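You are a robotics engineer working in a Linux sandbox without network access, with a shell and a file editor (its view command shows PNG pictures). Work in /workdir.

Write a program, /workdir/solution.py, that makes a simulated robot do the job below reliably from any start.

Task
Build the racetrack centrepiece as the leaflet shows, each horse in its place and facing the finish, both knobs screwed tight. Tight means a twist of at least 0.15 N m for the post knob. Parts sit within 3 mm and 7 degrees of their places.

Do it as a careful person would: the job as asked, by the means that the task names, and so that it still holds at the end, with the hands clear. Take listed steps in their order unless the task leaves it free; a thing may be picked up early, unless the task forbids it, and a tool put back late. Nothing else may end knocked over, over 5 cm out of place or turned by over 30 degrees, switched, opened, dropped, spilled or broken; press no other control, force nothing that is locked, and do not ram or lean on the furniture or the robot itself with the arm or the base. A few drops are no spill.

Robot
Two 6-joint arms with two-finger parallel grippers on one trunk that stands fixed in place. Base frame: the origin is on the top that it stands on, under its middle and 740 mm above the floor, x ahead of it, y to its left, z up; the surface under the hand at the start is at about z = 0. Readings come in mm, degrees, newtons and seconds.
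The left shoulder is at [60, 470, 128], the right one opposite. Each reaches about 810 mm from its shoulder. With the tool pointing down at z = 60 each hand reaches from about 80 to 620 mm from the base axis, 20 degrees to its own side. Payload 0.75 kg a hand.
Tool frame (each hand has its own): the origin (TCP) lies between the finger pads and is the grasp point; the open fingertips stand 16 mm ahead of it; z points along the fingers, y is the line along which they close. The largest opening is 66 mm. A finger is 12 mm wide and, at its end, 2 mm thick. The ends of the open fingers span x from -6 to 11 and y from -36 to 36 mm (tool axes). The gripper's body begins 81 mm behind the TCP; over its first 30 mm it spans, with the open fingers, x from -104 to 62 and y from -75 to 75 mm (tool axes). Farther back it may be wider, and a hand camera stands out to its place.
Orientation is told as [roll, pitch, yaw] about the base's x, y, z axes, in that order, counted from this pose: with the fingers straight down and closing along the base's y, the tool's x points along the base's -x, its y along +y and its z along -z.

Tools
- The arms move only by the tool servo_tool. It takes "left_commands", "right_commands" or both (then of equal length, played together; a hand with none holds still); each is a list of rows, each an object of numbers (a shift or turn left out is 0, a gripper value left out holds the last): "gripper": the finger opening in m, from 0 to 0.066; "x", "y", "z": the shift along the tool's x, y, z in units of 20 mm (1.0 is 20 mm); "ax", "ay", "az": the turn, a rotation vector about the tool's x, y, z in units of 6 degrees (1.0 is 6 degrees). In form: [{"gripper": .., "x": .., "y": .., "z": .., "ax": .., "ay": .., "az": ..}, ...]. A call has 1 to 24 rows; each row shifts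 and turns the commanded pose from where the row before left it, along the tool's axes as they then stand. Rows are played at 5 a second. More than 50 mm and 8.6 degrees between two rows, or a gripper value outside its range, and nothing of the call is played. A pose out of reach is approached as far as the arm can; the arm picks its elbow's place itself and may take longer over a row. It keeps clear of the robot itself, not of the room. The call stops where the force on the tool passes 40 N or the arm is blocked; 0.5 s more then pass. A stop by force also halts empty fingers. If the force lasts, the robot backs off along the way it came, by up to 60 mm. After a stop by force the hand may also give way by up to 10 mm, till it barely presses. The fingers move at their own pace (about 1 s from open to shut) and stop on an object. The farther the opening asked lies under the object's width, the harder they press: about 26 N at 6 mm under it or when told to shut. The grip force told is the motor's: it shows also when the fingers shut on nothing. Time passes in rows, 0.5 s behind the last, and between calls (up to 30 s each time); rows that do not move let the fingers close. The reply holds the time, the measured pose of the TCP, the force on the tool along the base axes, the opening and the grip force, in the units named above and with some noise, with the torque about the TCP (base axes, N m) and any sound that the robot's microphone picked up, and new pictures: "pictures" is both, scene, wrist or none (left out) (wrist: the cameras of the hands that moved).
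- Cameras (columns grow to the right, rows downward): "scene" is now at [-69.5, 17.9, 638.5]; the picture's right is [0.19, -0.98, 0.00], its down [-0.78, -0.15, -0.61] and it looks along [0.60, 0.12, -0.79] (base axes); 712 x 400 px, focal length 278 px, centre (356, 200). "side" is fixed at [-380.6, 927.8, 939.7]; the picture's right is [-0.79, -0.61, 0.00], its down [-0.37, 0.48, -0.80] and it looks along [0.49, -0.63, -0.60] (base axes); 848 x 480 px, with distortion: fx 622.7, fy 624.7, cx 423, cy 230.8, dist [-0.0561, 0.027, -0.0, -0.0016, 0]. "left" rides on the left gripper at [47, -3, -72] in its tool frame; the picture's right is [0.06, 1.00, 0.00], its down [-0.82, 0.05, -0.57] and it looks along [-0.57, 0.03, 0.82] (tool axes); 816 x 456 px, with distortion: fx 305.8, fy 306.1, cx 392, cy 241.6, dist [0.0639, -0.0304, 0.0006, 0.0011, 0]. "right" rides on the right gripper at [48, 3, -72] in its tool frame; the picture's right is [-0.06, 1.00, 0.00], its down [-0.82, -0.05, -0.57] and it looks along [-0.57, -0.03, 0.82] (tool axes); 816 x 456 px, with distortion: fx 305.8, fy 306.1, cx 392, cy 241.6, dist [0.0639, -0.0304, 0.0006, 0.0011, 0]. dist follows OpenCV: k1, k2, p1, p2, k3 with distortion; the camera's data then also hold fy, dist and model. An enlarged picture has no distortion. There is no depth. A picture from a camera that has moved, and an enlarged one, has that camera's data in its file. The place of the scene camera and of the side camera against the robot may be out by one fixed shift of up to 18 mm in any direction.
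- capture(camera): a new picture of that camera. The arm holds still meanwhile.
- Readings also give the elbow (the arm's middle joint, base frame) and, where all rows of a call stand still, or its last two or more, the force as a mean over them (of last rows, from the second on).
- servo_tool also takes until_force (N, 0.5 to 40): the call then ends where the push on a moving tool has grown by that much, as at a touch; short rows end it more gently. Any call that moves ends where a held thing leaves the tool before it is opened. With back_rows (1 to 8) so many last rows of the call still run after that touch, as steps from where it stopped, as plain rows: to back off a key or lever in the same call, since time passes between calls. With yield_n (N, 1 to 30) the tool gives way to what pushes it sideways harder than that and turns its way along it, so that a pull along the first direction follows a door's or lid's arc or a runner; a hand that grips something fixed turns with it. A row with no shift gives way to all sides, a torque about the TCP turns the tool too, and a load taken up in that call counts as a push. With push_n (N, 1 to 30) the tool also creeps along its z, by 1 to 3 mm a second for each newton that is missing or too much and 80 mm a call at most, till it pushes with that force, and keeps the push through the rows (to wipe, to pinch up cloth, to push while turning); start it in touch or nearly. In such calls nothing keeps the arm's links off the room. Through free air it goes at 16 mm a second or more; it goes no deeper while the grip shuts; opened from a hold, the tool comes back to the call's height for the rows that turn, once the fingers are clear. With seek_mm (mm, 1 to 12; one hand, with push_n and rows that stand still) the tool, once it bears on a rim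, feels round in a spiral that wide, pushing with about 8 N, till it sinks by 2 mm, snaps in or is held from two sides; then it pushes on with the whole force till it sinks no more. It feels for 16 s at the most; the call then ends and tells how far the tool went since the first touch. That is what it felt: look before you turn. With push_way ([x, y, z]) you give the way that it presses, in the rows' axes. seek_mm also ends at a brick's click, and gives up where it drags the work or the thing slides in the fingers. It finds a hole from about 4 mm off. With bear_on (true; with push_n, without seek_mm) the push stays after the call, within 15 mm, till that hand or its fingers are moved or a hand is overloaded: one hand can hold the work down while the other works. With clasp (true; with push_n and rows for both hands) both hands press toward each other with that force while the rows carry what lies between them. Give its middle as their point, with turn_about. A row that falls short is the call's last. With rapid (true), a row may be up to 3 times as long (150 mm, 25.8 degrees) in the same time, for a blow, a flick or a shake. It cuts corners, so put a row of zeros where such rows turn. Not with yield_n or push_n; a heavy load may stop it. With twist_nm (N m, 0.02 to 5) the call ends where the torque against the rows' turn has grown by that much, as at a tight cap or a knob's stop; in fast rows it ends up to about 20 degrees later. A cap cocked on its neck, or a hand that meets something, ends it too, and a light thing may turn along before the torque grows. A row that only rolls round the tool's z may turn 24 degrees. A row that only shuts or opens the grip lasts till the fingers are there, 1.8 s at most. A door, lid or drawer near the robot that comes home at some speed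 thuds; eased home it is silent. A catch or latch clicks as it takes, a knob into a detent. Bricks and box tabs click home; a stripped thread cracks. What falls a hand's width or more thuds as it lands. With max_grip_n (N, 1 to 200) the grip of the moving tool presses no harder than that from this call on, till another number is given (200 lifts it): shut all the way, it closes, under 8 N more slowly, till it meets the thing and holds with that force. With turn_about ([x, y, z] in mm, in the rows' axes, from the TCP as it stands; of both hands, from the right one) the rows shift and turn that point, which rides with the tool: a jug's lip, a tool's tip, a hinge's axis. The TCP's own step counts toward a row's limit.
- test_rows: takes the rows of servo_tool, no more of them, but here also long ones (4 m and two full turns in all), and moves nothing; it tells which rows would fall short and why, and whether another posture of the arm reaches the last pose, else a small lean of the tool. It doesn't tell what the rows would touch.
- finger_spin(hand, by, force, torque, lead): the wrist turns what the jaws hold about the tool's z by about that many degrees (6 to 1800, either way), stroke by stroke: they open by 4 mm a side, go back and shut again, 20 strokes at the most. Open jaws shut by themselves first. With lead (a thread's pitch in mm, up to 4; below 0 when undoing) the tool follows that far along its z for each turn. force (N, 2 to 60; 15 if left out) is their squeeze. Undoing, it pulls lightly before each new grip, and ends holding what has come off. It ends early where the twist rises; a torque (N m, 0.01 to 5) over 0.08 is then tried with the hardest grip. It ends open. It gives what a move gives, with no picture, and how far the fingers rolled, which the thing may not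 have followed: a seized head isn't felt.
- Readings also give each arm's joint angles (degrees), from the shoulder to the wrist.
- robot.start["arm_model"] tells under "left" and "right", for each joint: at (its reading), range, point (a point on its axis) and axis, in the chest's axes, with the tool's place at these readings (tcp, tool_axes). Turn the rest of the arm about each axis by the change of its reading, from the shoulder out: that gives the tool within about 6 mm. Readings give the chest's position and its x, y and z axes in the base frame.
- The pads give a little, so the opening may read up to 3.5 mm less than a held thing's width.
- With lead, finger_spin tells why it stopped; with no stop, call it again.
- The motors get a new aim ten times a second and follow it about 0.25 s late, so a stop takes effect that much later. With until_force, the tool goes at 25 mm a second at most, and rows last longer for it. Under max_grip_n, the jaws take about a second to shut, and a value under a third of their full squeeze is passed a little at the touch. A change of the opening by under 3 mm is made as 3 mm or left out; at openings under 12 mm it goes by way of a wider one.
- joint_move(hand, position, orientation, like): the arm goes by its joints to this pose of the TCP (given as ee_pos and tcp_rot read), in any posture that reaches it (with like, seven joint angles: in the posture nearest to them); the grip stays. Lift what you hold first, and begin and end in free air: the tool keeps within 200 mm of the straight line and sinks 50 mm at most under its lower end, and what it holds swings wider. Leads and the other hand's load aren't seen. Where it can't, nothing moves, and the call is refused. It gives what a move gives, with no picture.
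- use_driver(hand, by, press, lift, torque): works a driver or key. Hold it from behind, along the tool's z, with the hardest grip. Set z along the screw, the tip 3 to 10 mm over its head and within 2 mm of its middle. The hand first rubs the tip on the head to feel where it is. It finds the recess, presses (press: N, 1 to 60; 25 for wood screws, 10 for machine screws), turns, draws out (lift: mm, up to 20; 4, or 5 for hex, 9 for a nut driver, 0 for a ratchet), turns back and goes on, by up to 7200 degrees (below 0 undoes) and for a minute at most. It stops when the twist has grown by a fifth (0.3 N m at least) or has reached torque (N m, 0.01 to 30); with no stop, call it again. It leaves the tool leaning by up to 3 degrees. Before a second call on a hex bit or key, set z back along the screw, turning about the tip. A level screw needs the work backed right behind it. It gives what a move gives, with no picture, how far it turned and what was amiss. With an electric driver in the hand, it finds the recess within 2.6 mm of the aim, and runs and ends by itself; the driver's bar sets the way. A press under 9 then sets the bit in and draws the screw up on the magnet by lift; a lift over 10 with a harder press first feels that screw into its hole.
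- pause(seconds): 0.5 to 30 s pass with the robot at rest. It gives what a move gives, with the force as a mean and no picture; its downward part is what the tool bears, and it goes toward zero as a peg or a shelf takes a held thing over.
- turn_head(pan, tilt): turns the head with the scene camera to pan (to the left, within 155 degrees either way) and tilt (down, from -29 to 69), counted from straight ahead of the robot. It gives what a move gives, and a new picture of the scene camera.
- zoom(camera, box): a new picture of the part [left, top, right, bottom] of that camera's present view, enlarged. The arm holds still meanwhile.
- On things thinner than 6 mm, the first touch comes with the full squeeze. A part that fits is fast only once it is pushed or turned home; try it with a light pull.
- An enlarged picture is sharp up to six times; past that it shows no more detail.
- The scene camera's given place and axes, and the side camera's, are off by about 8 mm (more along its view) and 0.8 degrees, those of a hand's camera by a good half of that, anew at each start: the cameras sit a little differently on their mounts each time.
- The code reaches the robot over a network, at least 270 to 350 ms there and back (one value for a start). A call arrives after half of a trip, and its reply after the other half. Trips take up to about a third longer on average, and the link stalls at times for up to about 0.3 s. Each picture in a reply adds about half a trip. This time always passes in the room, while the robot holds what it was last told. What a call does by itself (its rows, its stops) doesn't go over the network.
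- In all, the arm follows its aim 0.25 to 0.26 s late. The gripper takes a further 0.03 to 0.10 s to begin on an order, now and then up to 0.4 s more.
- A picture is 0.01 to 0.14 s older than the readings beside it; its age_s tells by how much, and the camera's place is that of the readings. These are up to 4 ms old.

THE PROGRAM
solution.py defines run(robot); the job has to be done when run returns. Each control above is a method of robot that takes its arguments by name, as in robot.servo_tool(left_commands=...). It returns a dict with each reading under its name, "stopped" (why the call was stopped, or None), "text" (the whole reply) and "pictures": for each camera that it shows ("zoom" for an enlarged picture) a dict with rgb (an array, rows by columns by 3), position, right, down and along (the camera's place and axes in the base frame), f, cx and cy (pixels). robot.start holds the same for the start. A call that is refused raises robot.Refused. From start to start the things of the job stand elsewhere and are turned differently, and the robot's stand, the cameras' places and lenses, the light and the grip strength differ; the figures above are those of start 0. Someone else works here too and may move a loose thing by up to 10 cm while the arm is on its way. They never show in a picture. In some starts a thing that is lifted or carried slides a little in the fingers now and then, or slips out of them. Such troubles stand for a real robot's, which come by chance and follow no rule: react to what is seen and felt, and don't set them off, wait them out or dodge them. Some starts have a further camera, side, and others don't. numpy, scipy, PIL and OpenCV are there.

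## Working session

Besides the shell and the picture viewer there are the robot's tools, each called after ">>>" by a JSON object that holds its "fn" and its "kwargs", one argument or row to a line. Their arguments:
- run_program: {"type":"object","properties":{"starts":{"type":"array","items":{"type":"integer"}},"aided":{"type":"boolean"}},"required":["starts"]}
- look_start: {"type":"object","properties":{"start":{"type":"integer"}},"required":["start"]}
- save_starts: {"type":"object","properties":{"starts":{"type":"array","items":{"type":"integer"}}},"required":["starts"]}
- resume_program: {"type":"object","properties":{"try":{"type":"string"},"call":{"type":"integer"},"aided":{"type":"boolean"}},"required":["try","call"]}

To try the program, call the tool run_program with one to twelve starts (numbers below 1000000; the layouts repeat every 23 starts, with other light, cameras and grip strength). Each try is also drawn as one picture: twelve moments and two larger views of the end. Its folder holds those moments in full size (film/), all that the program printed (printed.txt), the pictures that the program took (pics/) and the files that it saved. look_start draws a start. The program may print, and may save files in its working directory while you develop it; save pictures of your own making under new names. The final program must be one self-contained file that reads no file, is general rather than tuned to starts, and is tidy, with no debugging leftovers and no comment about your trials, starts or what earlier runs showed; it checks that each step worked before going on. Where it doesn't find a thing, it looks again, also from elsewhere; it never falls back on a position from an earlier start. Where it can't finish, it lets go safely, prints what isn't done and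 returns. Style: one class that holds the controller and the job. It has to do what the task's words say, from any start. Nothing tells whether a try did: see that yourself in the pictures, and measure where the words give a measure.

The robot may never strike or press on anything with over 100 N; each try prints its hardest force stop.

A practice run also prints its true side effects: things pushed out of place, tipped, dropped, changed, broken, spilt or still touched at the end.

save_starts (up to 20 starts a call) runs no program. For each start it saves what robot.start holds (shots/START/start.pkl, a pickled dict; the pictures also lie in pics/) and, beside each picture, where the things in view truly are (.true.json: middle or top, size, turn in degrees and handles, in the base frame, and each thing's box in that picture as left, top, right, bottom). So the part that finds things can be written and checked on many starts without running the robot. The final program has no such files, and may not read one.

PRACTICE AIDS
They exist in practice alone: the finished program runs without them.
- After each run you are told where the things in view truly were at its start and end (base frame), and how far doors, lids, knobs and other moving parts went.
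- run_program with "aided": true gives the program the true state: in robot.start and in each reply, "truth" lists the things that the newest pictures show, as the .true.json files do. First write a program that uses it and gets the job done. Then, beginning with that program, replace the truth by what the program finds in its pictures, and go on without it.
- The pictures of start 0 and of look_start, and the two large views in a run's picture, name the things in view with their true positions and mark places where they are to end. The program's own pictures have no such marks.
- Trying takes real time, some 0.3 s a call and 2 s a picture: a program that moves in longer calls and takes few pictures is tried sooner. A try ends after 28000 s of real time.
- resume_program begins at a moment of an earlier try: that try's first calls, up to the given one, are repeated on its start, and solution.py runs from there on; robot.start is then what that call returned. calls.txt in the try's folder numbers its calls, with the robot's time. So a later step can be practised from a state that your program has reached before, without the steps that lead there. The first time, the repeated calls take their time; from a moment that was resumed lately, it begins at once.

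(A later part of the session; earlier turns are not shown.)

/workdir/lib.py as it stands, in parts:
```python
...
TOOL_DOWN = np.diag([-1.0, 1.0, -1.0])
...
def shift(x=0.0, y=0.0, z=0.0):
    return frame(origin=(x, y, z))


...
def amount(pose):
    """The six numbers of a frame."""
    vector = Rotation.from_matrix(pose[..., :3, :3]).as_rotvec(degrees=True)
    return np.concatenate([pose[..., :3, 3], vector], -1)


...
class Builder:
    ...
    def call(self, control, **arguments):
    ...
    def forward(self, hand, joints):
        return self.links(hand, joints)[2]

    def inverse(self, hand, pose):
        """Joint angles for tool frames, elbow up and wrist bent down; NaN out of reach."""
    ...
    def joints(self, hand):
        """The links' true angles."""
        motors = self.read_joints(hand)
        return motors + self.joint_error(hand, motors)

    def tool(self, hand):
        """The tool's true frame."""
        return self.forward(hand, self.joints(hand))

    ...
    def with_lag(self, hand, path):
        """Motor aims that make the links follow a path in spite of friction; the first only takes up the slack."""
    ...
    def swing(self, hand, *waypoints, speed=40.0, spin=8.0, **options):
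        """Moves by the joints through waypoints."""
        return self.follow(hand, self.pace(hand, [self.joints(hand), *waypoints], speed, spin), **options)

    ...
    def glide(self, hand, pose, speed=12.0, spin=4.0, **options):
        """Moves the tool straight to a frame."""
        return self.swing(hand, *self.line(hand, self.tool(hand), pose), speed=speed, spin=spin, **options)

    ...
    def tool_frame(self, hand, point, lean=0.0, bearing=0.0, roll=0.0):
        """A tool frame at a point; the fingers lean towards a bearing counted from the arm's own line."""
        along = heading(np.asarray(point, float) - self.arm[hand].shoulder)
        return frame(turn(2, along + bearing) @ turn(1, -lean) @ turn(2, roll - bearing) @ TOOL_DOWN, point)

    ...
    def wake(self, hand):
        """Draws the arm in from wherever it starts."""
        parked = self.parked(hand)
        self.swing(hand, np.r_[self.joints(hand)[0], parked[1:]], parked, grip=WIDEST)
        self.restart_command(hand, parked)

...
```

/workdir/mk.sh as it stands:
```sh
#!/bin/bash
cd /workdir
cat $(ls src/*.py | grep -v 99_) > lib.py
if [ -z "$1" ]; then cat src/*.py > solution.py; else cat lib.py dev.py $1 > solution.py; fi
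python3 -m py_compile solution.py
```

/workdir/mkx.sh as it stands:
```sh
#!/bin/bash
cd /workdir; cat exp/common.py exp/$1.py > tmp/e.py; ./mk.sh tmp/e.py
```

```bash
cd /workdir && cat src/60_move.py src/70_job.py dev.py exp/common.py exp/e9.py tmp/t13.py tmp/ov.py
```

```text
    # ------------------------------------------------------------ taking a part

    def opening_for(self, hand, part, tool, width):
        """As wide an opening round a part as the things next to it allow."""
        world = self.world(hand, [part], other_parked=True)
        joints = self.inverse(hand, np.array([tool, tool @ shift(z=-15)]))
        rooms = [self.clearances(hand, world, joints, width + extra)[:, 1].min() for extra in (24, 20, 16, 12)]
        return min(width + 24 - 4 * int(np.argmax(np.minimum(rooms, 5) - 0.1 * np.arange(4))), WIDEST)

    def look_at(self, part, views):
        """Brings a resting part's pose up to date from fresh views; tells whether it is still there."""
        looks = [(view, self.screens(view, [part])) for view in views]
        lying = abs(part.pose[2, 2]) < 0.99
        fit = self.fit_resting(part.kind, part.pose, looks, 3.5, passes=4)
        print(f"  look {part.name} {fit.score:.2f} {fit.share:.2f}", amount(inv(part.pose) @ fit.pose))  #D
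        if fit.score < 0.55 or lying:
            fits = self.search(part.kind, views, part.pose[:3, 3], 45, [part], [fit.pose])
            print("  search", [(round(f.worth, 2), amount(inv(part.pose) @ f.pose).round()) for f in fits[:3]])  #D
            if fits[0].worth < 0.5:
                return False
            fit = fits[0]
        part.pose = fit.pose
        return True

    def settle_on(self, hand, tool, spots, tolerance, tries):
        """Nudges the hand sideways until spots in its frame stand within a tolerance of where a tool frame has them."""
        for attempt in range(tries + 1):
            gap = carry(self.tool(hand), spots) - carry(tool, spots)
            miss, height = norm(gap[:, :2], axis=1).max(), gap[:, 2].mean()
            print("  settle", gap.mean(0), "%.2f" % miss)  #D
            if attempt == tries or (miss < tolerance and abs(height) < 2.5):
                return
            self.glide(hand, shift(z=height * (abs(height) < 2.5)) @ tool, rest=1)

    def pick(self, part, plan):
        """Takes a part as planned; gives up, empty-handed, where a look shows that the plan no longer fits."""
        hand, kind = plan.hand, part.kind
        grasp = inv(part.pose) @ plan.tool
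        opening = self.opening_for(hand, part, plan.tool, plan.width)
        reply = self.travel(hand, self.inverse(hand, plan.tool @ shift(z=-APPROACH)), opening, rest=1, picture=True)
        if not self.look_at(part, [self.wrist_view(hand, reply)]):
            raise Trouble(f"the {part.name} is not where it was", lost=part)
        variants = part.pose @ kind.symmetry @ grasp
        changes = amount(inv(plan.tool) @ variants)
        nearest = norm(changes, axis=1).argmin()
        tool = variants[nearest]
        cost = self.hold_costs(hand, self.world(hand, [part]), tool[None], np.array([plan.width]), plan.lift)
        if norm(changes[nearest]) > 16 or np.isinf(cost[0]):
            return False
        above = tool @ shift(z=-0.55 * APPROACH)
        path = np.r_[self.line(hand, self.tool(hand), above), self.line(hand, above, tool)]
        self.swing(hand, *path, speed=14, spin=4, rest=1)
        if (inv(tool) @ self.tool(hand))[2, 3] < -5:
            self.back_off(hand)
            raise Trouble(f"the fingers landed on the {part.name}", lost=part)
        self.settle_on(hand, tool, [(0, 0, 12)], 2.0, 2)
        slack = amount(inv(self.tool(hand)) @ tool) * (1, 0, 1, 0, 1, 0)
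        self.grip(hand, 0)
        print("  grip %.1f of %.0f" % (self.opening(hand), plan.width))  #D
        if not plan.width - 6.5 < self.opening(hand) < plan.width + 3:
            self.grip(hand, opening)
            self.back_off(hand)
            raise Trouble(f"the {part.name} was missed", lost=part)
        self.arm[hand].held = Record(part=part, in_hand=motion(slack) @ inv(tool) @ part.pose, width=plan.width)
        part.pose, part.plugged = None, False
        self.glide(hand, shift(z=plan.lift + HOVER) @ tool)
        return True

    def back_off(self, hand, **options):
        return self.glide(hand, self.tool(hand) @ shift(z=-APPROACH), speed=18, **options)

    # ------------------------------------------------------------ setting a part down

    def landmarks(self, near):
        """What can be seen of the board, and of what is built on it, round a point."""
        built = [(part.kind.shape, part.pose) for part in self.parts
                 if part.plugged and norm((part.pose[:3, 3] - near)[:2]) < 110]
        return [(GRASS, self.board), (MOUTHS, self.board)] + built

    def follow_board(self, view, near):
        """Keeps up with the board, should it have been nudged; gives its motion."""
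        looks = [(view, self.screens(view))]
        fit = max((fit_together(self.landmarks(near), looks, (slack, slack, 0, 0, 0, slack / 5), shift(*near), 4, 400)
                   for slack in (1.5, 5)), key=lambda fit: fit.score)
        print("  board", fit.scores, amount(shift(*-near) @ fit.move @ shift(*near)))  #D
        move = fit.move if fit.score > 0.35 else np.eye(4)
        self.board = move @ self.board
        for part in self.parts:
            if part.plugged:
                part.pose = move @ part.pose
        return move

    def arm_error(self, view, near):
        """The motion that takes the board to where this hand, as it stands, finds it."""
        fit = fit_together(self.landmarks(near), [(view, self.screens(view))], (1.5, 1.5, 1.0, 0.2, 0.2, 0.3), shift(*near), count=500)
        print("  error", fit.scores, amount(shift(*-near) @ fit.move @ shift(*near)), fit.spread)  #D
        return fit.move if fit.score > 0.3 else np.eye(4)

    def fit_held(self, hand, views):
        """Measures how the part sits in the fingers."""
        held, tool = self.arm[hand].held, self.tool(hand)
        looks = [(view, self.screens(view)) for view in views]
        shape, pivot = held.part.kind.shape, tool @ shift(z=10)
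        fit = fit_shape(shape, tool @ held.in_hand, looks, (2, 1, 2, 1.5, 3, 1), pivot, passes=4)
        print("  held", fit.scores, amount(inv(pivot) @ fit.move @ pivot), fit.spread)  #D
        held.in_hand = inv(tool) @ fit.pose
        return fit

    def seat_tool(self, hand, place):
        """The handiest tool frame that has the held part at a place."""
        held = self.arm[hand].held
        tools = place.pose @ held.part.kind.symmetry @ inv(held.in_hand)
        cost = self.hold_costs(hand, self.world(hand), tools, np.full(len(tools), held.width), place.lift)
        cost += np.nan_to_num(np.abs(self.inverse(hand, tools) - self.joints(hand))[:, 5]) / 900
        if np.isinf(cost.min()):
            raise Trouble(f"the {held.part.name} is held awkwardly")
        return tools[cost.argmin()]

    def hover(self, hand, place):
        """Carries the held part over a place and sights it there; gives the pose that it has to reach."""
        held = self.arm[hand].held
        tool = self.seat_tool(hand, place)
        target = tool @ held.in_hand
        reply = self.travel(hand, self.inverse(hand, shift(z=place.lift + HOVER) @ tool), rest=1, picture=True)
        wrist = self.wrist_view(hand, reply)
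        scene = self.scene_zoom(carry(target, held.part.kind.shape.corners + (0, 0, place.lift)))
        error = np.eye(4)
        if place.plugged:
            held.part.pose = self.tool(hand) @ held.in_hand
            moved = self.follow_board(scene, target[:3, 3])
            place.pose, target = moved @ place.pose, moved @ target
            error = self.arm_error(wrist, target[:3, 3])
            held.part.pose = None
        scene.pose = error @ scene.pose
        self.fit_held(hand, [wrist, scene])
        return error @ target, error

    def height_over(self, hand, target):
        """How far the held part stands above a pose."""
        return (self.tool(hand) @ self.arm[hand].held.in_hand - target)[2, 3]

    def press(self, hand, newtons, **options):
        """Lets the hand creep down until it bears with a force, and takes up the commanded pose again."""
        down = self.tool(hand)[:3, :3].T @ (0, 0, -1)
        reply = self.call("servo_tool", **{hand + "_commands": [{}] * 2}, push_n=newtons, push_way=down.tolist(), **options)
        if not reply["stopped"]:
            self.restart_command(hand, self.joints(hand))

    def sink(self, hand, place, target):
        """Lowers the held part into its seat, feeling for it if the part lands on the rim; tells whether it is in."""
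        held = self.arm[hand].held
        kind, tool = held.part.kind, target @ inv(held.in_hand)
        if place.plugged:
            span = kind.shape.corners[:, 0].max() * 0.7 * (not kind.round)
            above = shift(z=place.lift + 4) @ tool
            self.glide(hand, above, speed=5, rest=1)
            self.settle_on(hand, above, carry(held.in_hand, [(-span, 0, -kind.foot), (span, 0, -kind.foot)]), 1.2, 2)
            self.glide(hand, shift(z=place.lift - 7) @ tool, speed=4, rest=1)
            print("  dip", (self.tool(hand) - tool)[:3, 3], self.reading[hand + "_force"])  #D
            if place.screwed:
                return True
            if self.height_over(hand, target) > place.lift - 3:
                self.press(hand, 6, seek_mm=4)
                print("  SEEK", (self.tool(hand) - tool)[:3, 3], self.reading[hand + "_force"], self.reading["stopped"])  #D
                if self.height_over(hand, target) > place.lift - 3:
                    return False
        if self.height_over(hand, target) > 1:
            self.glide(hand, shift(z=-1 - self.height_over(hand, target)) @ self.tool(hand), speed=6, rest=1)
        print("  sunk", (self.tool(hand) - tool)[:3, 3], self.reading[hand + "_force"])  #D
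        if self.height_over(hand, target) > 3:
            self.press(hand, 8)
            print("  PRESS", (self.tool(hand) - tool)[:3, 3], self.reading[hand + "_force"])  #D
        return self.height_over(hand, target) < max(place.lift / 2, 3)

    def put(self, hand, place):
        """Sets the held part at a place and checks that it sits there."""
        arm = self.arm[hand]
        part, width = arm.held.part, arm.held.width
        for _ in range(4):
            target, error = self.hover(hand, place)
            if self.sink(hand, place, target):
                break
            self.glide(hand, shift(z=place.lift + HOVER - self.height_over(hand, target)) @ self.tool(hand))
        else:
            raise Trouble(f"the {part.name} does not go in")
        if place.screwed:
            self.screw(hand, target)
        self.grip(hand, self.opening_for(hand, part, self.tool(hand), width) - 4)
        arm.held, part.pose = None, inv(error) @ target
        wrist = self.wrist_view(hand, self.back_off(hand, rest=1, picture=True))
        wrist.pose = inv(error) @ wrist.pose
        views = [wrist, self.scene_zoom(carry(part.pose, part.kind.shape.corners))]
        if place.plugged:
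            moved = self.follow_board(views[1], part.pose[:3, 3])
            part.pose = moved @ part.pose
        fit = fit_shape(part.kind.shape, part.pose, [(view, self.screens(view, [part])) for view in views], (1.5, 1.5, 2, 2, 2, 1.5), passes=4)
        off = amount(inv(part.pose) @ fit.pose)
        print("  put", fit.scores, off)  #D
        if fit.score < 0.4 or (place.plugged and (norm(off[:3]) > 3 or norm(off[3:5]) > 6)):
            raise Trouble(f"the {part.name} does not sit", lost=part)
        part.plugged = place.plugged

    def screw(self, hand, target):
        raise KeyboardInterrupt  #D

    # ------------------------------------------------------------ the job

    def do_step(self, step):
        name = step[0]
        goal = self.place_of(step)
        loose = [part for part in self.parts if part.name == name and part.step is None]
        for _ in range(10):
            try:
                if all(part.pose is None for part in loose):
                    for hand in HANDS:
                        self.park(hand)
                    self.note_parts(self.panorama())
                plans = [(self.plan(part, goal), part) for part in loose if part.pose is not None]
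                plans = [pair for pair in plans if pair[0]]
                if not plans:
                    raise Trouble("no plan")
                plan, part = min(plans, key=lambda pair: pair[0].cost)
                print(f"PLAN {name} {plan.hand} slant {angle_between(plan.tool[:3, 2], (0, 0, -1)):.0f} cost {plan.cost:.1f} at", part.pose[:3, 3], "to", plan.place.pose[:3, 3], "t", self.reading["t"])  #D
                self.park(OTHER[plan.hand])
                if self.pick(part, plan):
                    self.put(plan.hand, plan.place)
                    if plan.place is goal:
                        part.step = step
                        return
            except Trouble as trouble:
                print("TROUBLE", trouble)  #D
                if trouble.lost:
                    trouble.lost.pose = None
                for hand in HANDS:
                    if self.arm[hand].held:
                        if self.opening(hand) > 3:
                            raise
                        self.arm[hand].held = None
        raise Trouble(f"the {name} is not in its place")

import pickle, time, os, sys, traceback
np.set_printoptions(precision=2, suppress=True, linewidth=200)
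class Dev(Builder):
    def __init__(self, robot):
        self.log = []; self.t0 = time.time(); self.ncall = 0
        super().__init__(robot)
    def call(self, control, **kw):
        t = time.time()
        r = super().call(control, **kw)
        self.ncall += 1
        d = {k: v for k, v in r.items() if k != 'pictures'}
        d['pictures'] = {k: {a: b for a, b in v.items() if a != 'rgb'} for k, v in r.get('pictures', {}).items()}
        d['real'] = time.time() - t
        d['aim'] = {h: self.arm[h].aim.copy() for h in HANDS}
        self.log.append((control, kw, d))
        for l in r['text'].split('\n'):
            if 'out of reach' in l or 'leant' in l or 'sound' in l.lower(): print('NOTE', self.ncall, l[:200])
        if r.get('stopped'): print('STOP', self.ncall, control, r['stopped'])
        return r
    def wrist_view(self, hand, reply=None):
        v = super().wrist_view(hand, reply); self.keep(hand, v); return v
    def scene_zoom(self, *a, **k):
        v = super().scene_zoom(*a, **k); self.keep('zoom', v); return v
    def keep(self, name, v):
        if self.bench is None: return
        os.makedirs('v', exist_ok=True)
        st = {k: x for k, x in self.state().items() if k not in ('overview', 'sightings')}
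        st['reading'] = {k: x for k, x in self.reading.items() if k != 'pictures'}
        st['parts'] = [Record(**{**vars(p), 'kind': None}) for p in self.parts]
        st['arm'] = {h: Record(**{**vars(a), 'held': a.held and Record(**{**vars(a.held), 'part': [p is a.held.part for p in self.parts].index(True)})}) for h, a in self.arm.items()}
        pickle.dump((Record(**{**vars(v), 'rgb': cv2.imencode('.jpg', v.rgb[:, :, ::-1], [1, 97])[1]}), st), open(f'v/{self.ncall:04d}_{name}.pkl', 'wb'))
    def pick(self, part, plan):
        print(f'[{self.ncall}] pick'); return super().pick(part, plan)
    def put(self, hand, place):
        print(f'[{self.ncall}] put'); part = self.arm[hand].held.part
        try: return super().put(hand, place)
        finally:
            T = [t for t in self.reading.get('truth') or [] if kname(t) == part.name]
            if T:
                t = min(T, key=lambda t: norm(np.array(t['centre']) - place.pose[:3, 3]))
                print('  truth', t['centre'], t['yaw'], t['tilt'], 'want', carry(place.pose, part.kind.shape.middle).round(1))
    def state(self):
        return {k: v for k, v in self.__dict__.items() if k not in ('robot', 'log', 'reading', 't0')}
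    def checkpoint(self, name):
        pickle.dump(self.state(), open(f'state_{name}.pkl', 'wb')); print('CHECKPOINT', name, 'call', self.ncall, 't', self.reading['t'])
    def restore(self, path):
        self.__dict__.update(pickle.load(open(path, 'rb')))
    def save(self):
        pickle.dump(self.log, open('log.pkl', 'wb')); print('real %.0f' % (time.time() - self.t0), 'cpu %.0f' % time.process_time())
def run(robot):
    global OUT
    OUT = sys.stdout; sys.stdout = open('log.txt', 'w', buffering=1)
    b = Dev(robot)
    try: main(b)
    except Exception: traceback.print_exc(file=sys.stdout); print('CRASH', traceback.format_exc()[-300:], file=OUT)
    b.save(); sys.stdout = OUT
NAMES={'track fence':'fence','finish post':'post','finish banner':'banner','rose bush':'bush','podium':'podium','gold trophy':'trophy','post knob':'knob'}
def kname(t): return NAMES.get(t['name'],t['name'].replace('race',''))
def tpose(t):
    k=KINDS[kname(t)]
    return frame(turn(2,t['yaw'])@turn(1,t['tilt']),t['centre'])@shift(*-k.shape.middle)
def setup(b):
    for h in HANDS: b.wake(h)
    b.find_board()
    for h in HANDS: b.calibrate(h)
    r=b.solve_calibration(); print(len(b.sightings), 'board',amount(b.board)); print(r.x[4:].reshape(2,-1)); print('rms',np.std(r.fun[len(r.x):]))
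    b.bench=b.board.copy(); b.leaflet=b.board@shift(-160,175,-18)
    b.checkpoint('cal')
def dump(b,name,view,**kw):
    pickle.dump(dict(view=view,**kw),open(f'v_{name}.pkl','wb'))
def wzoom(b,h,v,pts):
    px=project(v,pts); size=np.array(v.rgb.shape[1::-1]); half=np.clip((np.ptp(px,axis=0)/size).max(),1/6,1)*size/2
    mid=np.clip((px.min(0)+px.max(0))/2,half,size-half)
    r=b.call('zoom',camera=h,box=[int(e) for e in np.r_[mid-half,mid+half]]); p=r['pictures']['zoom']
    return make_view(p,v.pose)
def truth(b,name,near=None):
    L=[t for t in b.reading['truth'] if name in t['name']]
    return None if not L else L[0] if near is None else min(L,key=lambda t:norm(np.array(t['centre'][:2])-near[:2]))
def tstr(t): return None if t is None else (t['centre'],t['yaw'],t['tilt'])
START=int(os.getcwd().split('start')[-1])
def main(b):
    for h in HANDS: b.wake(h)
    b.find_board()
    for h in HANDS: b.calibrate(h)
    print('board',amount(b.board),len(b.sightings))
    b.survey(); b.checkpoint('survey'); print([p.name for p in b.parts if p.pose is None])
    n=0
    try:
        for step in (STEPS[12:] if START>=23 else STEPS):
            b.do_step(step); n+=1; b.checkpoint(f's{n}')
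    except KeyboardInterrupt: b.checkpoint('knob')
    except Trouble as e: print('FAIL',e); print('FAIL',e,file=OUT)
    print('steps',n,'t',b.reading['t'],file=OUT)
import sys; sys.path.insert(0,'tmp')
from ov import *
ims=[]
for f in sys.argv[1:]:
    b,v=loadv(f); H,W=v.rgb.shape[:2]
    it=[(MOUTHS,b.board),(GRASS,b.board,(255,0,255))]+[(a.held.part.kind.shape,b.tool(h)@a.held.in_hand,(0,255,255)) for h,a in b.arm.items() if a.held]
    ims.append(draw(v,it,b.screens(v),box=np.array([0,0,W,H]),size=(800,450),count=600))
mont(ims,'tmp/a.png',2)
import sys; sys.path.insert(0,'tmp'); sys.path.insert(0,'.')
from sv import *
def draw(view,items,screens=(),box=None,scale=1,gain=1,pad=14,count=320,size=None):
    """items: (shape,pose[,colour]); crop round the first item unless box given"""
    if box is None:
        px=project(view,carry(items[0][1],items[0][0].corners)); lo=px.min(0)-pad; hi=px.max(0)+pad
        H,W=view.rgb.shape[:2]; box=np.r_[np.clip(lo,0,(W-8,H-8)),np.clip(hi,8,(W,H))].astype(int)
    if size: scale=min(size[0]/(box[2]-box[0]),size[1]/(box[3]-box[1]))
    im=view.rgb[box[1]:box[3],box[0]:box[2],::-1]
    if gain!=1: im=(255*np.clip(im/255*gain,0,1)**0.8).astype(np.uint8)
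    im=cv2.resize(im,None,fx=scale,fy=scale,interpolation=cv2.INTER_CUBIC)
    for it in items:
        o=outline(it[0],it[1],view,screens if len(it)<4 else (),count)
        for p in (project(view,o.points)-box[:2]+.5)*scale-.5: cv2.circle(im,(int(round(p[0])),int(round(p[1]))),0 if scale<2.5 else 1,it[2] if len(it)>2 else (255,255,0),-1)
    return im
NAMES={'track fence':'fence','finish post':'post','finish banner':'banner','rose bush':'bush','podium':'podium','gold trophy':'trophy','post knob':'knob'}
def kname(t): return NAMES.get(t['name'],t['name'].replace('race',''))
def tpose(t):
    k=KINDS[kname(t)]
    return frame(turn(2,t['yaw'])@turn(1,t['tilt']),t['centre'])@shift(*-k.shape.middle)
class FakeRobot:
    def __init__(s,n): s.start=pickle.load(open(f'shots/{n}/start.pkl','rb'))
def offline(s):
    b=Builder(FakeRobot(s%23)); st=pickle.load(open(f'runs/007_start{s}/state_cal.pkl','rb')); b.__dict__.update(st)
    log=pickle.load(open(f'runs/007_start{s}/log.pkl','rb'))
    for c,kw,r in log: b.reading.update(r)
    b.parts=[]; b.trays=[]; b.bench=b.board.copy(); b.leaflet=b.board@shift(-160,175,-18)
    d=pickle.load(open(f'runs/007_start{s}/v_survey.pkl','rb')); over=d['view']
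    H,W=over.rgb.shape[:2]; xs=np.round(np.linspace(0,W,4)).astype(int); ys=np.round(np.linspace(0,H,4)).astype(int)
    for k,t in enumerate(d['tiles']):
        j,i=divmod(k,3); g=over.rgb[ys[j]:ys[j+1],xs[i]:xs[i+1]].mean((0,1))/t.rgb.mean((0,1)); t.rgb=(t.rgb*g).clip(0,255).astype(np.uint8)
    return b,stitch(over,d['tiles'])
def loadv(f,s=0):
    v,st=pickle.load(open(f,'rb')); v.rgb=np.ascontiguousarray(cv2.imdecode(v.rgb,1)[:,:,::-1])
    b=Builder(FakeRobot(0)); b.__dict__.update(st)
    for p in b.parts: p.kind=KINDS[p.name]
    for a in b.arm.values():
        if a.held: a.held.part=b.parts[a.held.part]
    return b,v
def moves(run):
    """(call no, hand, control, kw, aim, motors, reading) for each move"""
    b=Builder(FakeRobot(0)); out=[]
    for n,(c,kw,r) in enumerate(pickle.load(open(f'{run}/log.pkl','rb')),1):
        b.reading.update(r)
        for h in HANDS:
            if c in('servo_tool','joint_move') and (h+'_commands' in kw or kw.get('hand')==h): out.append((n,h,c,kw,r['aim'][h],b.read_joints(h),r))
    return out
```

```bash
cd /workdir && ls runs runs/011_start24 && cat runs/011_start24/log.txt | cut -c1-220 && python3 tmp/t13.py runs/011_start24/v/0079_right.pkl runs/011_start24/v/0080_zoom.pkl runs/011_start24/v/0089_right.pkl runs/011_start24/v/0090_zoom.pkl runs/011_start24/v/0097_right.pkl runs/011_start24/v/0098_zoom.pkl
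```

```text
runs:
002_start0
003_start0
004_start0
004_start3
005_start0
006_start0
006_start2
006_start5
006_start8
007_start23
007_start24
007_start25
007_start26
007_start27
007_start28
007_start29
007_start30
007_start31
007_start32
007_start33
007_start34
008_start23
008_start32
009_start0
009_start1
009_start4
010_start0
010_start4
011_start0
011_start24
011_start31
011_start4
011_start6

runs/011_start24:
calls.txt
film
film.png
log.pkl
log.txt
pics
printed.txt
solution.py
state_s1.pkl
state_s2.pkl
state_survey.pkl
v
board [349.57 -48.22  20.23  -0.    -0.   -93.67] 15
CHECKPOINT survey call 35 t 77.5
['bush']
PLAN post left slant 30 cost 2.1 at [351.04 459.91  18.72] to [434.4  -53.66  20.23] t 77.5
[35] pick
  look post 0.55 1.00 [ 0.75 -3.23 -0.73  0.    0.    1.06]
  settle [-0.44  1.   -0.85] 1.09
  grip 14.9 of 16
[39] put
  board [(104, 0.68), (89, 0.95)] [ 0.2  -0.06  0.    0.    0.    0.03]
  error [(116, 0.7), (50, 0.94)] [ 1.04 -0.03 -0.52  0.03 -0.11  0.07] [0.21 0.19 0.4  0.19 0.13 0.09]
  held [(69, 0.8), (118, 0.9)] [-0.35  0.14 -1.13  0.41  0.34  0.03] [0.24 0.28 0.4  0.48 0.14 0.65]
  settle [ 0.07  2.52 -1.47] 2.52
  settle [-0.02  2.03 -1.45] 2.03
  settle [-0.32  1.53 -2.15] 1.56
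  dip [-0.42  0.21  6.18] [2.1, -3.5, 2.3]
  sunk [-0.5   0.59  0.66] [0.9, -2.4, 4.3]
  board [(112, 0.64), (108, 0.96)] [0.02 0.01 0.   0.   0.   0.01]
  put [(123, 0.59), (199, 0.82)] [-0.03  0.1   0.52 -0.07 -0.38 -0.  ]
  truth [430.0, -51.0, 75.0] -3.0 0 want [434.6 -53.7  74.7]
CHECKPOINT s1 call 49 t 129.7
PLAN post left slant 8 cost 0.1 at [271.01 462.43  18.87] to [264.96 -42.95  20.23] t 129.7
[49] pick
  look post 0.70 1.00 [ 0.89 -2.41 -1.07  0.    0.    1.1 ]
  settle [ 0.19  0.31 -0.24] 0.37
  grip 14.9 of 16
[53] put
  board [(105, 0.69), (89, 0.9)] [0.17 0.03 0.   0.   0.   0.04]
  error [(105, 0.76), (16, 0.97)] [ 1.39 -0.78 -0.43 -0.03 -0.12  0.03] [0.18 0.5  0.48 0.18 0.16 0.16]
  held [(171, 0.69), (44, 0.92)] [-0.91  0.25 -0.61  0.23  0.11 -0.08] [0.53 0.11 0.47 0.21 0.51 0.8 ]
  settle [ 0.41  1.14 -1.14] 1.22
  settle [ 0.29  1.38 -1.26] 1.42
  settle [ 0.18  1.82 -1.29] 1.84
  dip [ 0.2  -1.57 11.27] [2.0, -5.4, 14.2]
  SEEK [-2.18  1.98  7.17] [0.5, 1.1, 7.8] None
  sunk [-0.49 -1.48  6.45] [3.6, -7.1, 15.5]
  PRESS [-0.58 -1.48  6.37] [-0.3, -0.3, 11.0]
  board [(105, 0.69), (89, 0.9)] [0.01 0.03 0.   0.   0.   0.  ]
  error [(105, 0.75), (27, 0.64)] [ 1.62 -1.32 -0.1  -0.01 -0.1   0.08] [0.18 0.32 0.47 0.18 0.16 0.13]
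  held [(166, 0.7), (36, 0.89)] [-1.08  0.06 -4.99  0.29  4.13 -0.13] [0.63 0.11 0.51 0.27 0.61 0.82]
  settle [ 0.37 -0.2  -1.38] 0.42
  dip [-0.5   0.28  4.03] [1.1, -1.3, 2.3]
  sunk [-0.66  0.42  0.46] [0.9, -2.6, 7.7]
  board [(108, 0.7), (58, 0.92)] [0.15 0.02 0.   0.   0.   0.04]
  put [(192, 0.67), (101, 0.79)] [ 0.32 -0.04  0.44  0.19 -0.15  0.38]
  truth [260.0, -42.0, 75.0] 177.0 0 want [265.1 -42.9  74.7]
CHECKPOINT s2 call 73 t 188.7
PLAN banner right slant 8 cost 2.6 at [ 620.31 -308.82   -2.81] to [350.14 -48.14 104.23] t 188.7
[74] pick
  look banner 0.83 0.72 [-2.8   3.52  1.17  0.    0.   -0.11]
  settle [ 1.06  0.65 -2.06] 1.24
  grip 17.1 of 18
[78] put
  board [(116, 0.6), (162, 0.92), (57, 0.85), (44, 0.82)] [-0.28 -0.08  0.    0.    0.   -0.07]
  error [(96, 0.95), (130, 0.91)] [-0.31 -0.06  0.35  0.   -0.05 -0.04] [0.4  0.33 0.64 0.12 0.18 0.09]
  held [(185, 0.92), (116, 0.63)] [-0.55 -0.26 -2.37  0.86  0.46 -0.12] [0.66 0.11 0.67 0.49 0.29 0.09]
  settle [ 0.    0.46 -2.19] 0.52
  dip [-0.02  0.86 34.62] [5.1, 8.3, 5.6]
  SEEK [-2.51  8.95 30.57] [-1.2, -0.5, 7.4] None
  sunk [ 0.71 12.15 22.95] [1.3, 3.5, 21.2]
  PRESS [-0.37 10.09 22.63] [-0.5, -0.7, 12.6]
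  board [(116, 0.61), (155, 0.93), (55, 0.86), (44, 0.78)] [ 0.02 -0.09  0.    0.    0.    0.  ]
  error [(95, 0.91), (130, 0.77)] [-0.21 -0.27  0.22 -0.02 -0.04 -0.07] [0.44 0.38 0.66 0.12 0.18 0.09]
  held [(159, 0.64), (130, 0.59)] [ 0.16  0.33 -1.92  2.3   0.66 -0.35] [0.71 0.12 0.76 0.47 0.3  0.1 ]
  settle [-0.6   0.26 -1.99] 0.73
  dip [ 0.2   0.36 28.51] [4.8, 7.4, 6.5]
  sunk [ 3.01  3.29 17.3 ] [2.1, 2.0, 17.9]
  PRESS [ 2.16  1.72 16.89] [-2.1, -2.7, 11.0]
  board [(149, 0.63), (182, 0.93), (53, 0.58), (57, 0.9)] [-0.08  0.17  0.    0.    0.    0.01]
  put [(184, 0.08), (208, 0.58)] [ 0.64 -2.24  1.29  2.94  1.   -0.47]
  truth [349.0, -47.0, 153.0] 177.0 0 want [349.9 -48.3 117.2]
TROUBLE the banner does not sit
TROUBLE no plan
TROUBLE no plan
TROUBLE no plan
TROUBLE no plan
TROUBLE no plan
TROUBLE no plan
TROUBLE no plan
TROUBLE no plan
TROUBLE no plan
FAIL the banner is not in its place
real 320 cpu 33
```

View /workdir/tmp/a.png

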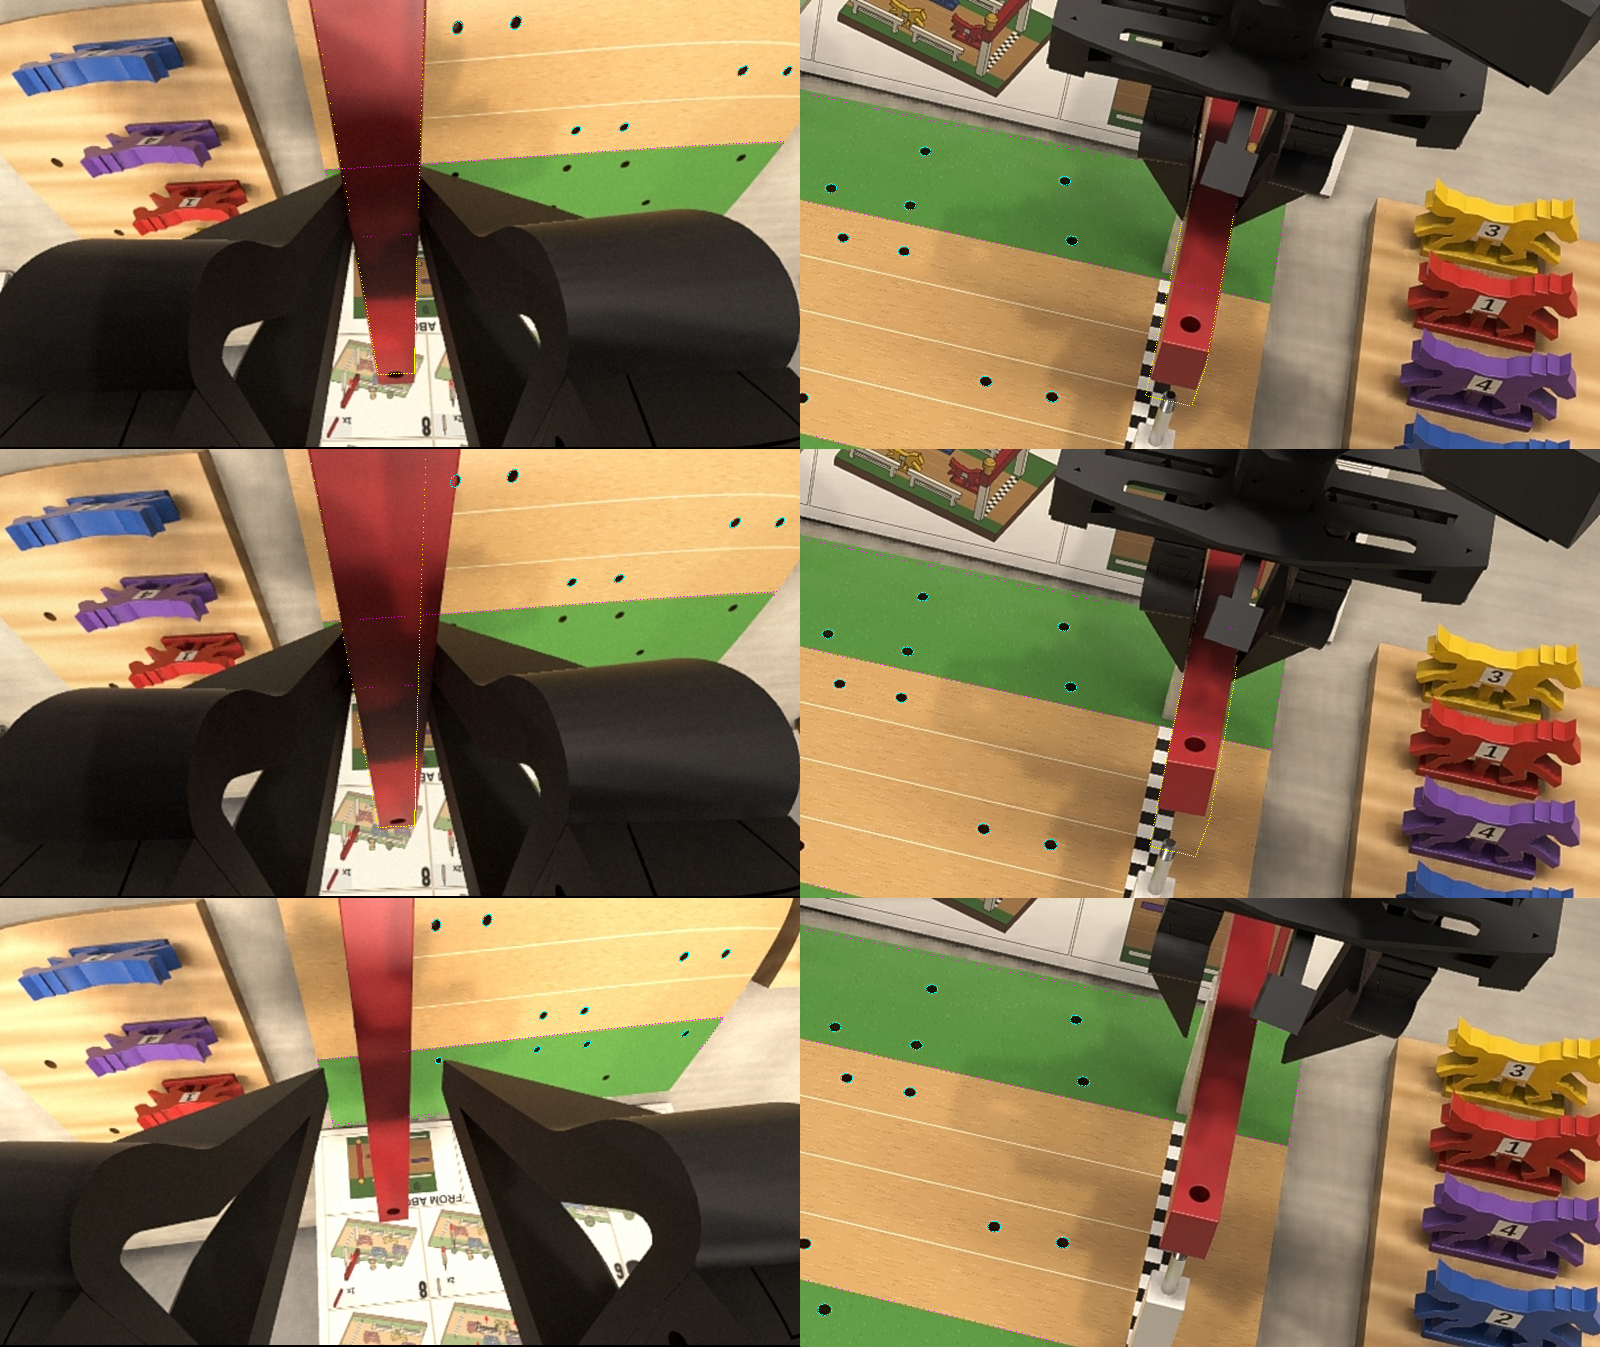

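```bash
cd /workdir
cat > exp/e10.py <<'E'
def main(b):
    h='right'; b.wake(h); arm=b.arm[h]
    def jm(aim):
        arm.aim=aim; arm.command=b.forward(h,aim)
        a=Rotation.from_matrix(arm.command[:3,:3]@TOOL_DOWN).as_euler('xyz',degrees=True)
        return b.call('joint_move',hand=h,position=arm.command[:3,3].tolist(),orientation=a.tolist(),like=np.insert(aim,2,0).tolist())
    for point,lean in (((330,-150,170),15),):
        B=b.tool_frame(h,point,lean); A=shift(z=8)@B
        b.swing(h,b.inverse(h,A))
        qa,qb=b.inverse(h,A),b.inverse(h,B)
        for mode in ('jm','servo'):
            R=[]
            for k in range(10):
                t=b.reading['t']
                jm(b.with_lag(h,[b.inverse(h,shift(z=16)@B)])[-1]); 
                jm(b.with_lag(h,[qa])[-1]); ra=amount(inv(A)@b.tool(h))
                if mode=='jm': jm(b.with_lag(h,[qb])[-1])
                else: b.glide(h,B,speed=4,rest=1)
                rb=amount(inv(B)@b.tool(h)); R.append(np.r_[ra,rb]); print(mode,ra,rb,b.joints(h)-qb,round(b.reading['t']-t,1))
            print(mode,'mean',np.mean(R,0),'std',np.std(R,0))
        for k in range(6):
            p=b.tool(h); b.call('servo_tool',right_commands=[{}]*2); print('still',amount(inv(p)@b.tool(h)))
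        print(b.reading['text'])
E
./mkx.sh e10
```

```text
(no output)
```

>>> {"fn": "run_program", "kwargs": {
  "starts": [0,4]
}}

```text
start 0: the program ran to its end; ended at 91 s after 69 calls; force stops 0; side effects: none; picture: runs/012_start0/film.png
truly, at the start (base frame, mm): track fence middle [202.0, 368.0, 30.0], turned -93.0 degrees; track fence middle [252.0, 365.0, 30.0], turned -93.0 degrees; track fence middle [302.0, 362.0, 30.0], turned -93.0 degrees; track fence middle [352.0, 359.0, 30.0], turned -93.0 degrees; red racehorse middle [397.0, -226.0, 38.0], turned -96.0 degrees; blue racehorse middle [298.0, -215.0, 38.0], turned -96.0 degrees; yellow racehorse middle [447.0, -232.0, 38.0], turned -96.0 degrees; purple racehorse middle [348.0, -221.0, 38.0], turned -96.0 degrees; finish post middle [233.0, 467.0, 73.0], turned -93.0 degrees; finish post middle [313.0, 462.0, 73.0], turned -93.0 degrees; finish banner middle [566.0, -274.0, 13.0], turned 85.0 degrees; rose bush middle [253.0, -305.0, 26.0], turned -115.0 degrees; rose bush middle [200.0, -360.0, 26.0], turned -3.0 degrees; podium middle [151.0, -272.0, 16.0], turned -160.0 degrees; gold trophy middle [654.0, 333.0, 21.0], turned 103.0 degrees; post knob middle [506.0, 542.0, 12.0], turned 87.0 degrees
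truly, at the end (base frame, mm): track fence middle [202.0, 368.0, 30.0], turned -93.0 degrees; track fence middle [252.0, 365.0, 30.0], turned -93.0 degrees; track fence middle [302.0, 362.0, 30.0], turned -93.0 degrees; track fence middle [352.0, 359.0, 30.0], turned -93.0 degrees; red racehorse middle [397.0, -226.0, 38.0], turned -96.0 degrees; blue racehorse middle [298.0, -215.0, 38.0], turned -96.0 degrees; yellow racehorse middle [447.0, -232.0, 38.0], turned -96.0 degrees; purple racehorse middle [348.0, -221.0, 38.0], turned -96.0 degrees; finish post middle [233.0, 467.0, 73.0], turned -93.0 degrees; finish post middle [313.0, 462.0, 73.0], turned -93.0 degrees; finish banner middle [566.0, -274.0, 13.0], turned 85.0 degrees; rose bush middle [253.0, -305.0, 26.0], turned -115.0 degrees; rose bush middle [200.0, -360.0, 26.0], turned -3.0 degrees; podium middle [151.0, -272.0, 16.0], turned -160.0 degrees; gold trophy middle [654.0, 333.0, 21.0], turned 103.0 degrees; post knob middle [506.0, 542.0, 12.0], turned 87.0 degrees

start 4: the program ran to its end; ended at 94 s after 69 calls; force stops 0; side effects: none; picture: runs/012_start4/film.png
truly, at the start (base frame, mm): track fence middle [229.0, 304.0, 30.0], turned -89.0 degrees; track fence middle [279.0, 305.0, 30.0], turned -89.0 degrees; track fence middle [329.0, 306.0, 30.0], turned -89.0 degrees; track fence middle [379.0, 306.0, 30.0], turned -89.0 degrees; red racehorse middle [352.0, -277.0, 38.0], turned -89.0 degrees; blue racehorse middle [252.0, -280.0, 38.0], turned -89.0 degrees; yellow racehorse middle [402.0, -276.0, 38.0], turned -89.0 degrees; purple racehorse middle [302.0, -279.0, 38.0], turned -89.0 degrees; finish post middle [253.0, 405.0, 73.0], turned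 -89.0 degrees; finish post middle [333.0, 406.0, 73.0], turned -89.0 degrees; finish banner middle [536.0, -310.0, 13.0], turned 146.0 degrees; rose bush middle [180.0, -353.0, 26.0], turned 95.0 degrees; rose bush middle [542.0, -440.0, 26.0], turned 20.0 degrees; podium middle [313.0, -499.0, 16.0], turned 77.0 degrees; gold trophy middle [550.0, 304.0, 21.0], turned 4.0 degrees; post knob middle [469.0, 279.0, 12.0], turned -57.0 degrees
truly, at the end (base frame, mm): track fence middle [229.0, 304.0, 30.0], turned -89.0 degrees; track fence middle [279.0, 305.0, 30.0], turned -89.0 degrees; track fence middle [329.0, 306.0, 30.0], turned -89.0 degrees; track fence middle [379.0, 306.0, 30.0], turned -89.0 degrees; red racehorse middle [352.0, -277.0, 38.0], turned -89.0 degrees; blue racehorse middle [252.0, -280.0, 38.0], turned -89.0 degrees; yellow racehorse middle [402.0, -276.0, 38.0], turned -89.0 degrees; purple racehorse middle [302.0, -279.0, 38.0], turned -89.0 degrees; finish post middle [253.0, 405.0, 73.0], turned -89.0 degrees; finish post middle [333.0, 406.0, 73.0], turned -89.0 degrees; finish banner middle [536.0, -310.0, 13.0], turned 146.0 degrees; rose bush middle [180.0, -353.0, 26.0], turned 95.0 degrees; rose bush middle [542.0, -440.0, 26.0], turned 20.0 degrees; podium middle [313.0, -499.0, 16.0], turned 77.0 degrees; gold trophy middle [550.0, 304.0, 21.0], turned 4.0 degrees; post knob middle [469.0, 279.0, 12.0], turned -57.0 degrees
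```

```bash
cd /workdir && cut -c1-200 runs/012_start0/log.txt | head -34; grep mean runs/012_start4/log.txt
```

```text
jm [-0.14  0.64 -0.58 -0.07 -0.1  -0.25] [-0.52  0.32 -0.48 -0.11  0.1  -0.05] [-0.01  0.11 -0.27  0.13  0.26 -0.12] 3.3
jm [-0.16  0.21 -0.27 -0.01 -0.2  -0.05] [ 0.01  0.08 -0.21 -0.01  0.   -0.05] [ 0.   -0.02 -0.01  0.02  0.03 -0.06] 3.3
jm [-0.76  0.11 -1.14  0.09 -0.   -0.05] [-0.3   0.68  0.18 -0.09 -0.1   0.04] [ 0.06  0.01  0.03  0.08 -0.14  0.06] 3.3
jm [-0.6  -0.11 -0.36  0.04 -0.1   0.14] [ 0.   -0.05 -0.83  0.03  0.2  -0.25] [ 0.01  0.05 -0.25 -0.04  0.4  -0.22] 3.3
jm [-0.62 -0.75 -0.35  0.19 -0.   -0.05] [ 0.22  0.02 -0.27 -0.09  0.1   0.04] [-0.04 -0.   -0.06  0.11  0.16 -0.05] 3.3
jm [-0.03 -0.06 -0.41  0.01  0.1   0.04] [-0.47  0.11 -0.08 -0.09  0.1   0.04] [-0.03  0.13 -0.22  0.11  0.19 -0.04] 3.3
jm [-0.16  0.77 -0.06 -0.21 -0.1   0.33] [ 0.34 -1.04  0.12  0.26  0.1  -0.15] [-0.02  0.01  0.01 -0.29  0.08 -0.04] 3.3
jm [-0.6  -0.88 -0.88  0.29 -0.   -0.05] [ 0.02 -0.28 -0.01  0.11 -0.1   0.04] [ 0.02 -0.06  0.1  -0.13 -0.13  0.12] 3.2
jm [ 0.27  0.52 -0.18 -0.14  0.1   0.24] [-0.66 -0.12 -0.03 -0.04  0.   -0.15] [-0.04  0.11 -0.17  0.06  0.07 -0.22] 3.3
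jm [-0.21  0.49 -0.36 -0.11 -0.1  -0.05] [ 0.3  -0.26 -0.08  0.03 -0.1  -0.25] [-0.02 -0.11  0.16 -0.03 -0.15 -0.25] 3.3
jm mean [-0.3   0.09 -0.46  0.01 -0.04  0.02 -0.11 -0.05 -0.17  0.    0.03 -0.07] std [0.31 0.53 0.31 0.14 0.09 0.16 0.34 0.42 0.28 0.11 0.1  0.11]
servo [-0.85  0.46 -1.64 -0.09 -0.2   0.04] [ 0.15 -0.13 -0.04  0.06 -0.1  -0.15] [ 0.01 -0.09  0.13 -0.07 -0.14 -0.11] 4.5
servo [-0.56  0.46 -0.57 -0.19 -0.1   0.04] [-0.2  -0.31  0.26  0.09 -0.1  -0.05] [-0.   -0.    0.06 -0.1  -0.16 -0.01] 4.4
servo [-0.08 -0.06 -0.6   0.01 -0.1   0.04] [ 0.21 -0.27  0.15  0.09  0.1  -0.05] [ 0.    0.04 -0.02 -0.1   0.09 -0.01] 4.5
servo [-0.   -0.06 -0.31  0.01  0.    0.04] [-0.83 -0.21  0.12  0.01  0.2   0.04] [-0.03  0.27 -0.39 -0.    0.32  0.02] 4.2
servo [-0.23 -0.15 -0.35 -0.01 -0.1  -0.05] [ 0.28 -0.13  0.44  0.01 -0.1   0.04] [-0.01 -0.07  0.2  -0.01 -0.23  0.03] 4.4
servo [-0.34  0.05 -0.43  0.01 -0.2   0.04] [ 0.48  0.09  1.01  0.01 -0.1   0.04] [ 0.02 -0.05  0.3  -0.02 -0.35  0.07] 4.5
servo [-0.5  -0.08 -1.63  0.09 -0.1  -0.05] [ 0.33  0.59  0.33 -0.16 -0.    0.14] [ 0.   -0.03  0.11  0.18 -0.09  0.06] 4.5
servo [-0.29 -0.01 -0.54 -0.09 -0.    0.04] [ 0.15 -0.51  1.2   0.19 -0.   -0.05] [ 0.02  0.08  0.14 -0.21 -0.21  0.06] 4.4
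servo [ 0.15 -0.35  0.17  0.09 -0.   -0.05] [-0.55  0.72  0.66 -0.16 -0.    0.14] [ 0.02  0.15 -0.09  0.18 -0.06  0.08] 3.9
servo [-0.58 -0.73 -1.29  0.21 -0.1   0.04] [-0.52  0.66  0.45 -0.16 -0.    0.14] [ 0.01  0.13 -0.1   0.18 -0.03  0.07] 4.5
servo mean [-0.33 -0.05 -0.72  0.   -0.09  0.01 -0.05  0.05  0.46 -0.   -0.01  0.02] std [0.29 0.33 0.57 0.11 0.07 0.04 0.42 0.42 0.38 0.12 0.09 0.09]
still [-0. -0.  0.  0.  0. -0.]
still [-0. -0.  0.  0.  0. -0.]
still [-0. -0.  0.  0.  0. -0.]
still [-0. -0.  0.  0.  0. -0.]
still [-0. -0.  0.  0.  0. -0.]
still [-0. -0.  0.  0.  0. -0.]
t: 90.3
left_ee_pos: [356.4, 351.3, 303.7]
left_tcp_rot: [0.3, 0.5, 0.0]
left_force: [1.7, -0.4, 2.3]
left_mean force: [1.82, -0.43, 1.92]
left_torque: [0.03, 0.16, 0.01]
jm mean [ 0.   -0.04 -0.57  0.05 -0.07  0.04 -0.11  0.27 -0.33 -0.04  0.07  0.  ] std [0.26 0.3  0.42 0.06 0.09 0.12 0.23 0.28 0.25 0.09 0.14 0.13]
servo mean [ 0.03  0.01 -0.37  0.04 -0.03 -0.03  0.24  0.01  0.16  0.01  0.01  0.03] std [0.13 0.29 0.25 0.13 0.08 0.08 0.28 0.45 0.58 0.12 0.1  0.12]
left_mean force: [-0.69, 0.81, -1.33]
right_mean force: [0.22, 0.28, 2.7]
```

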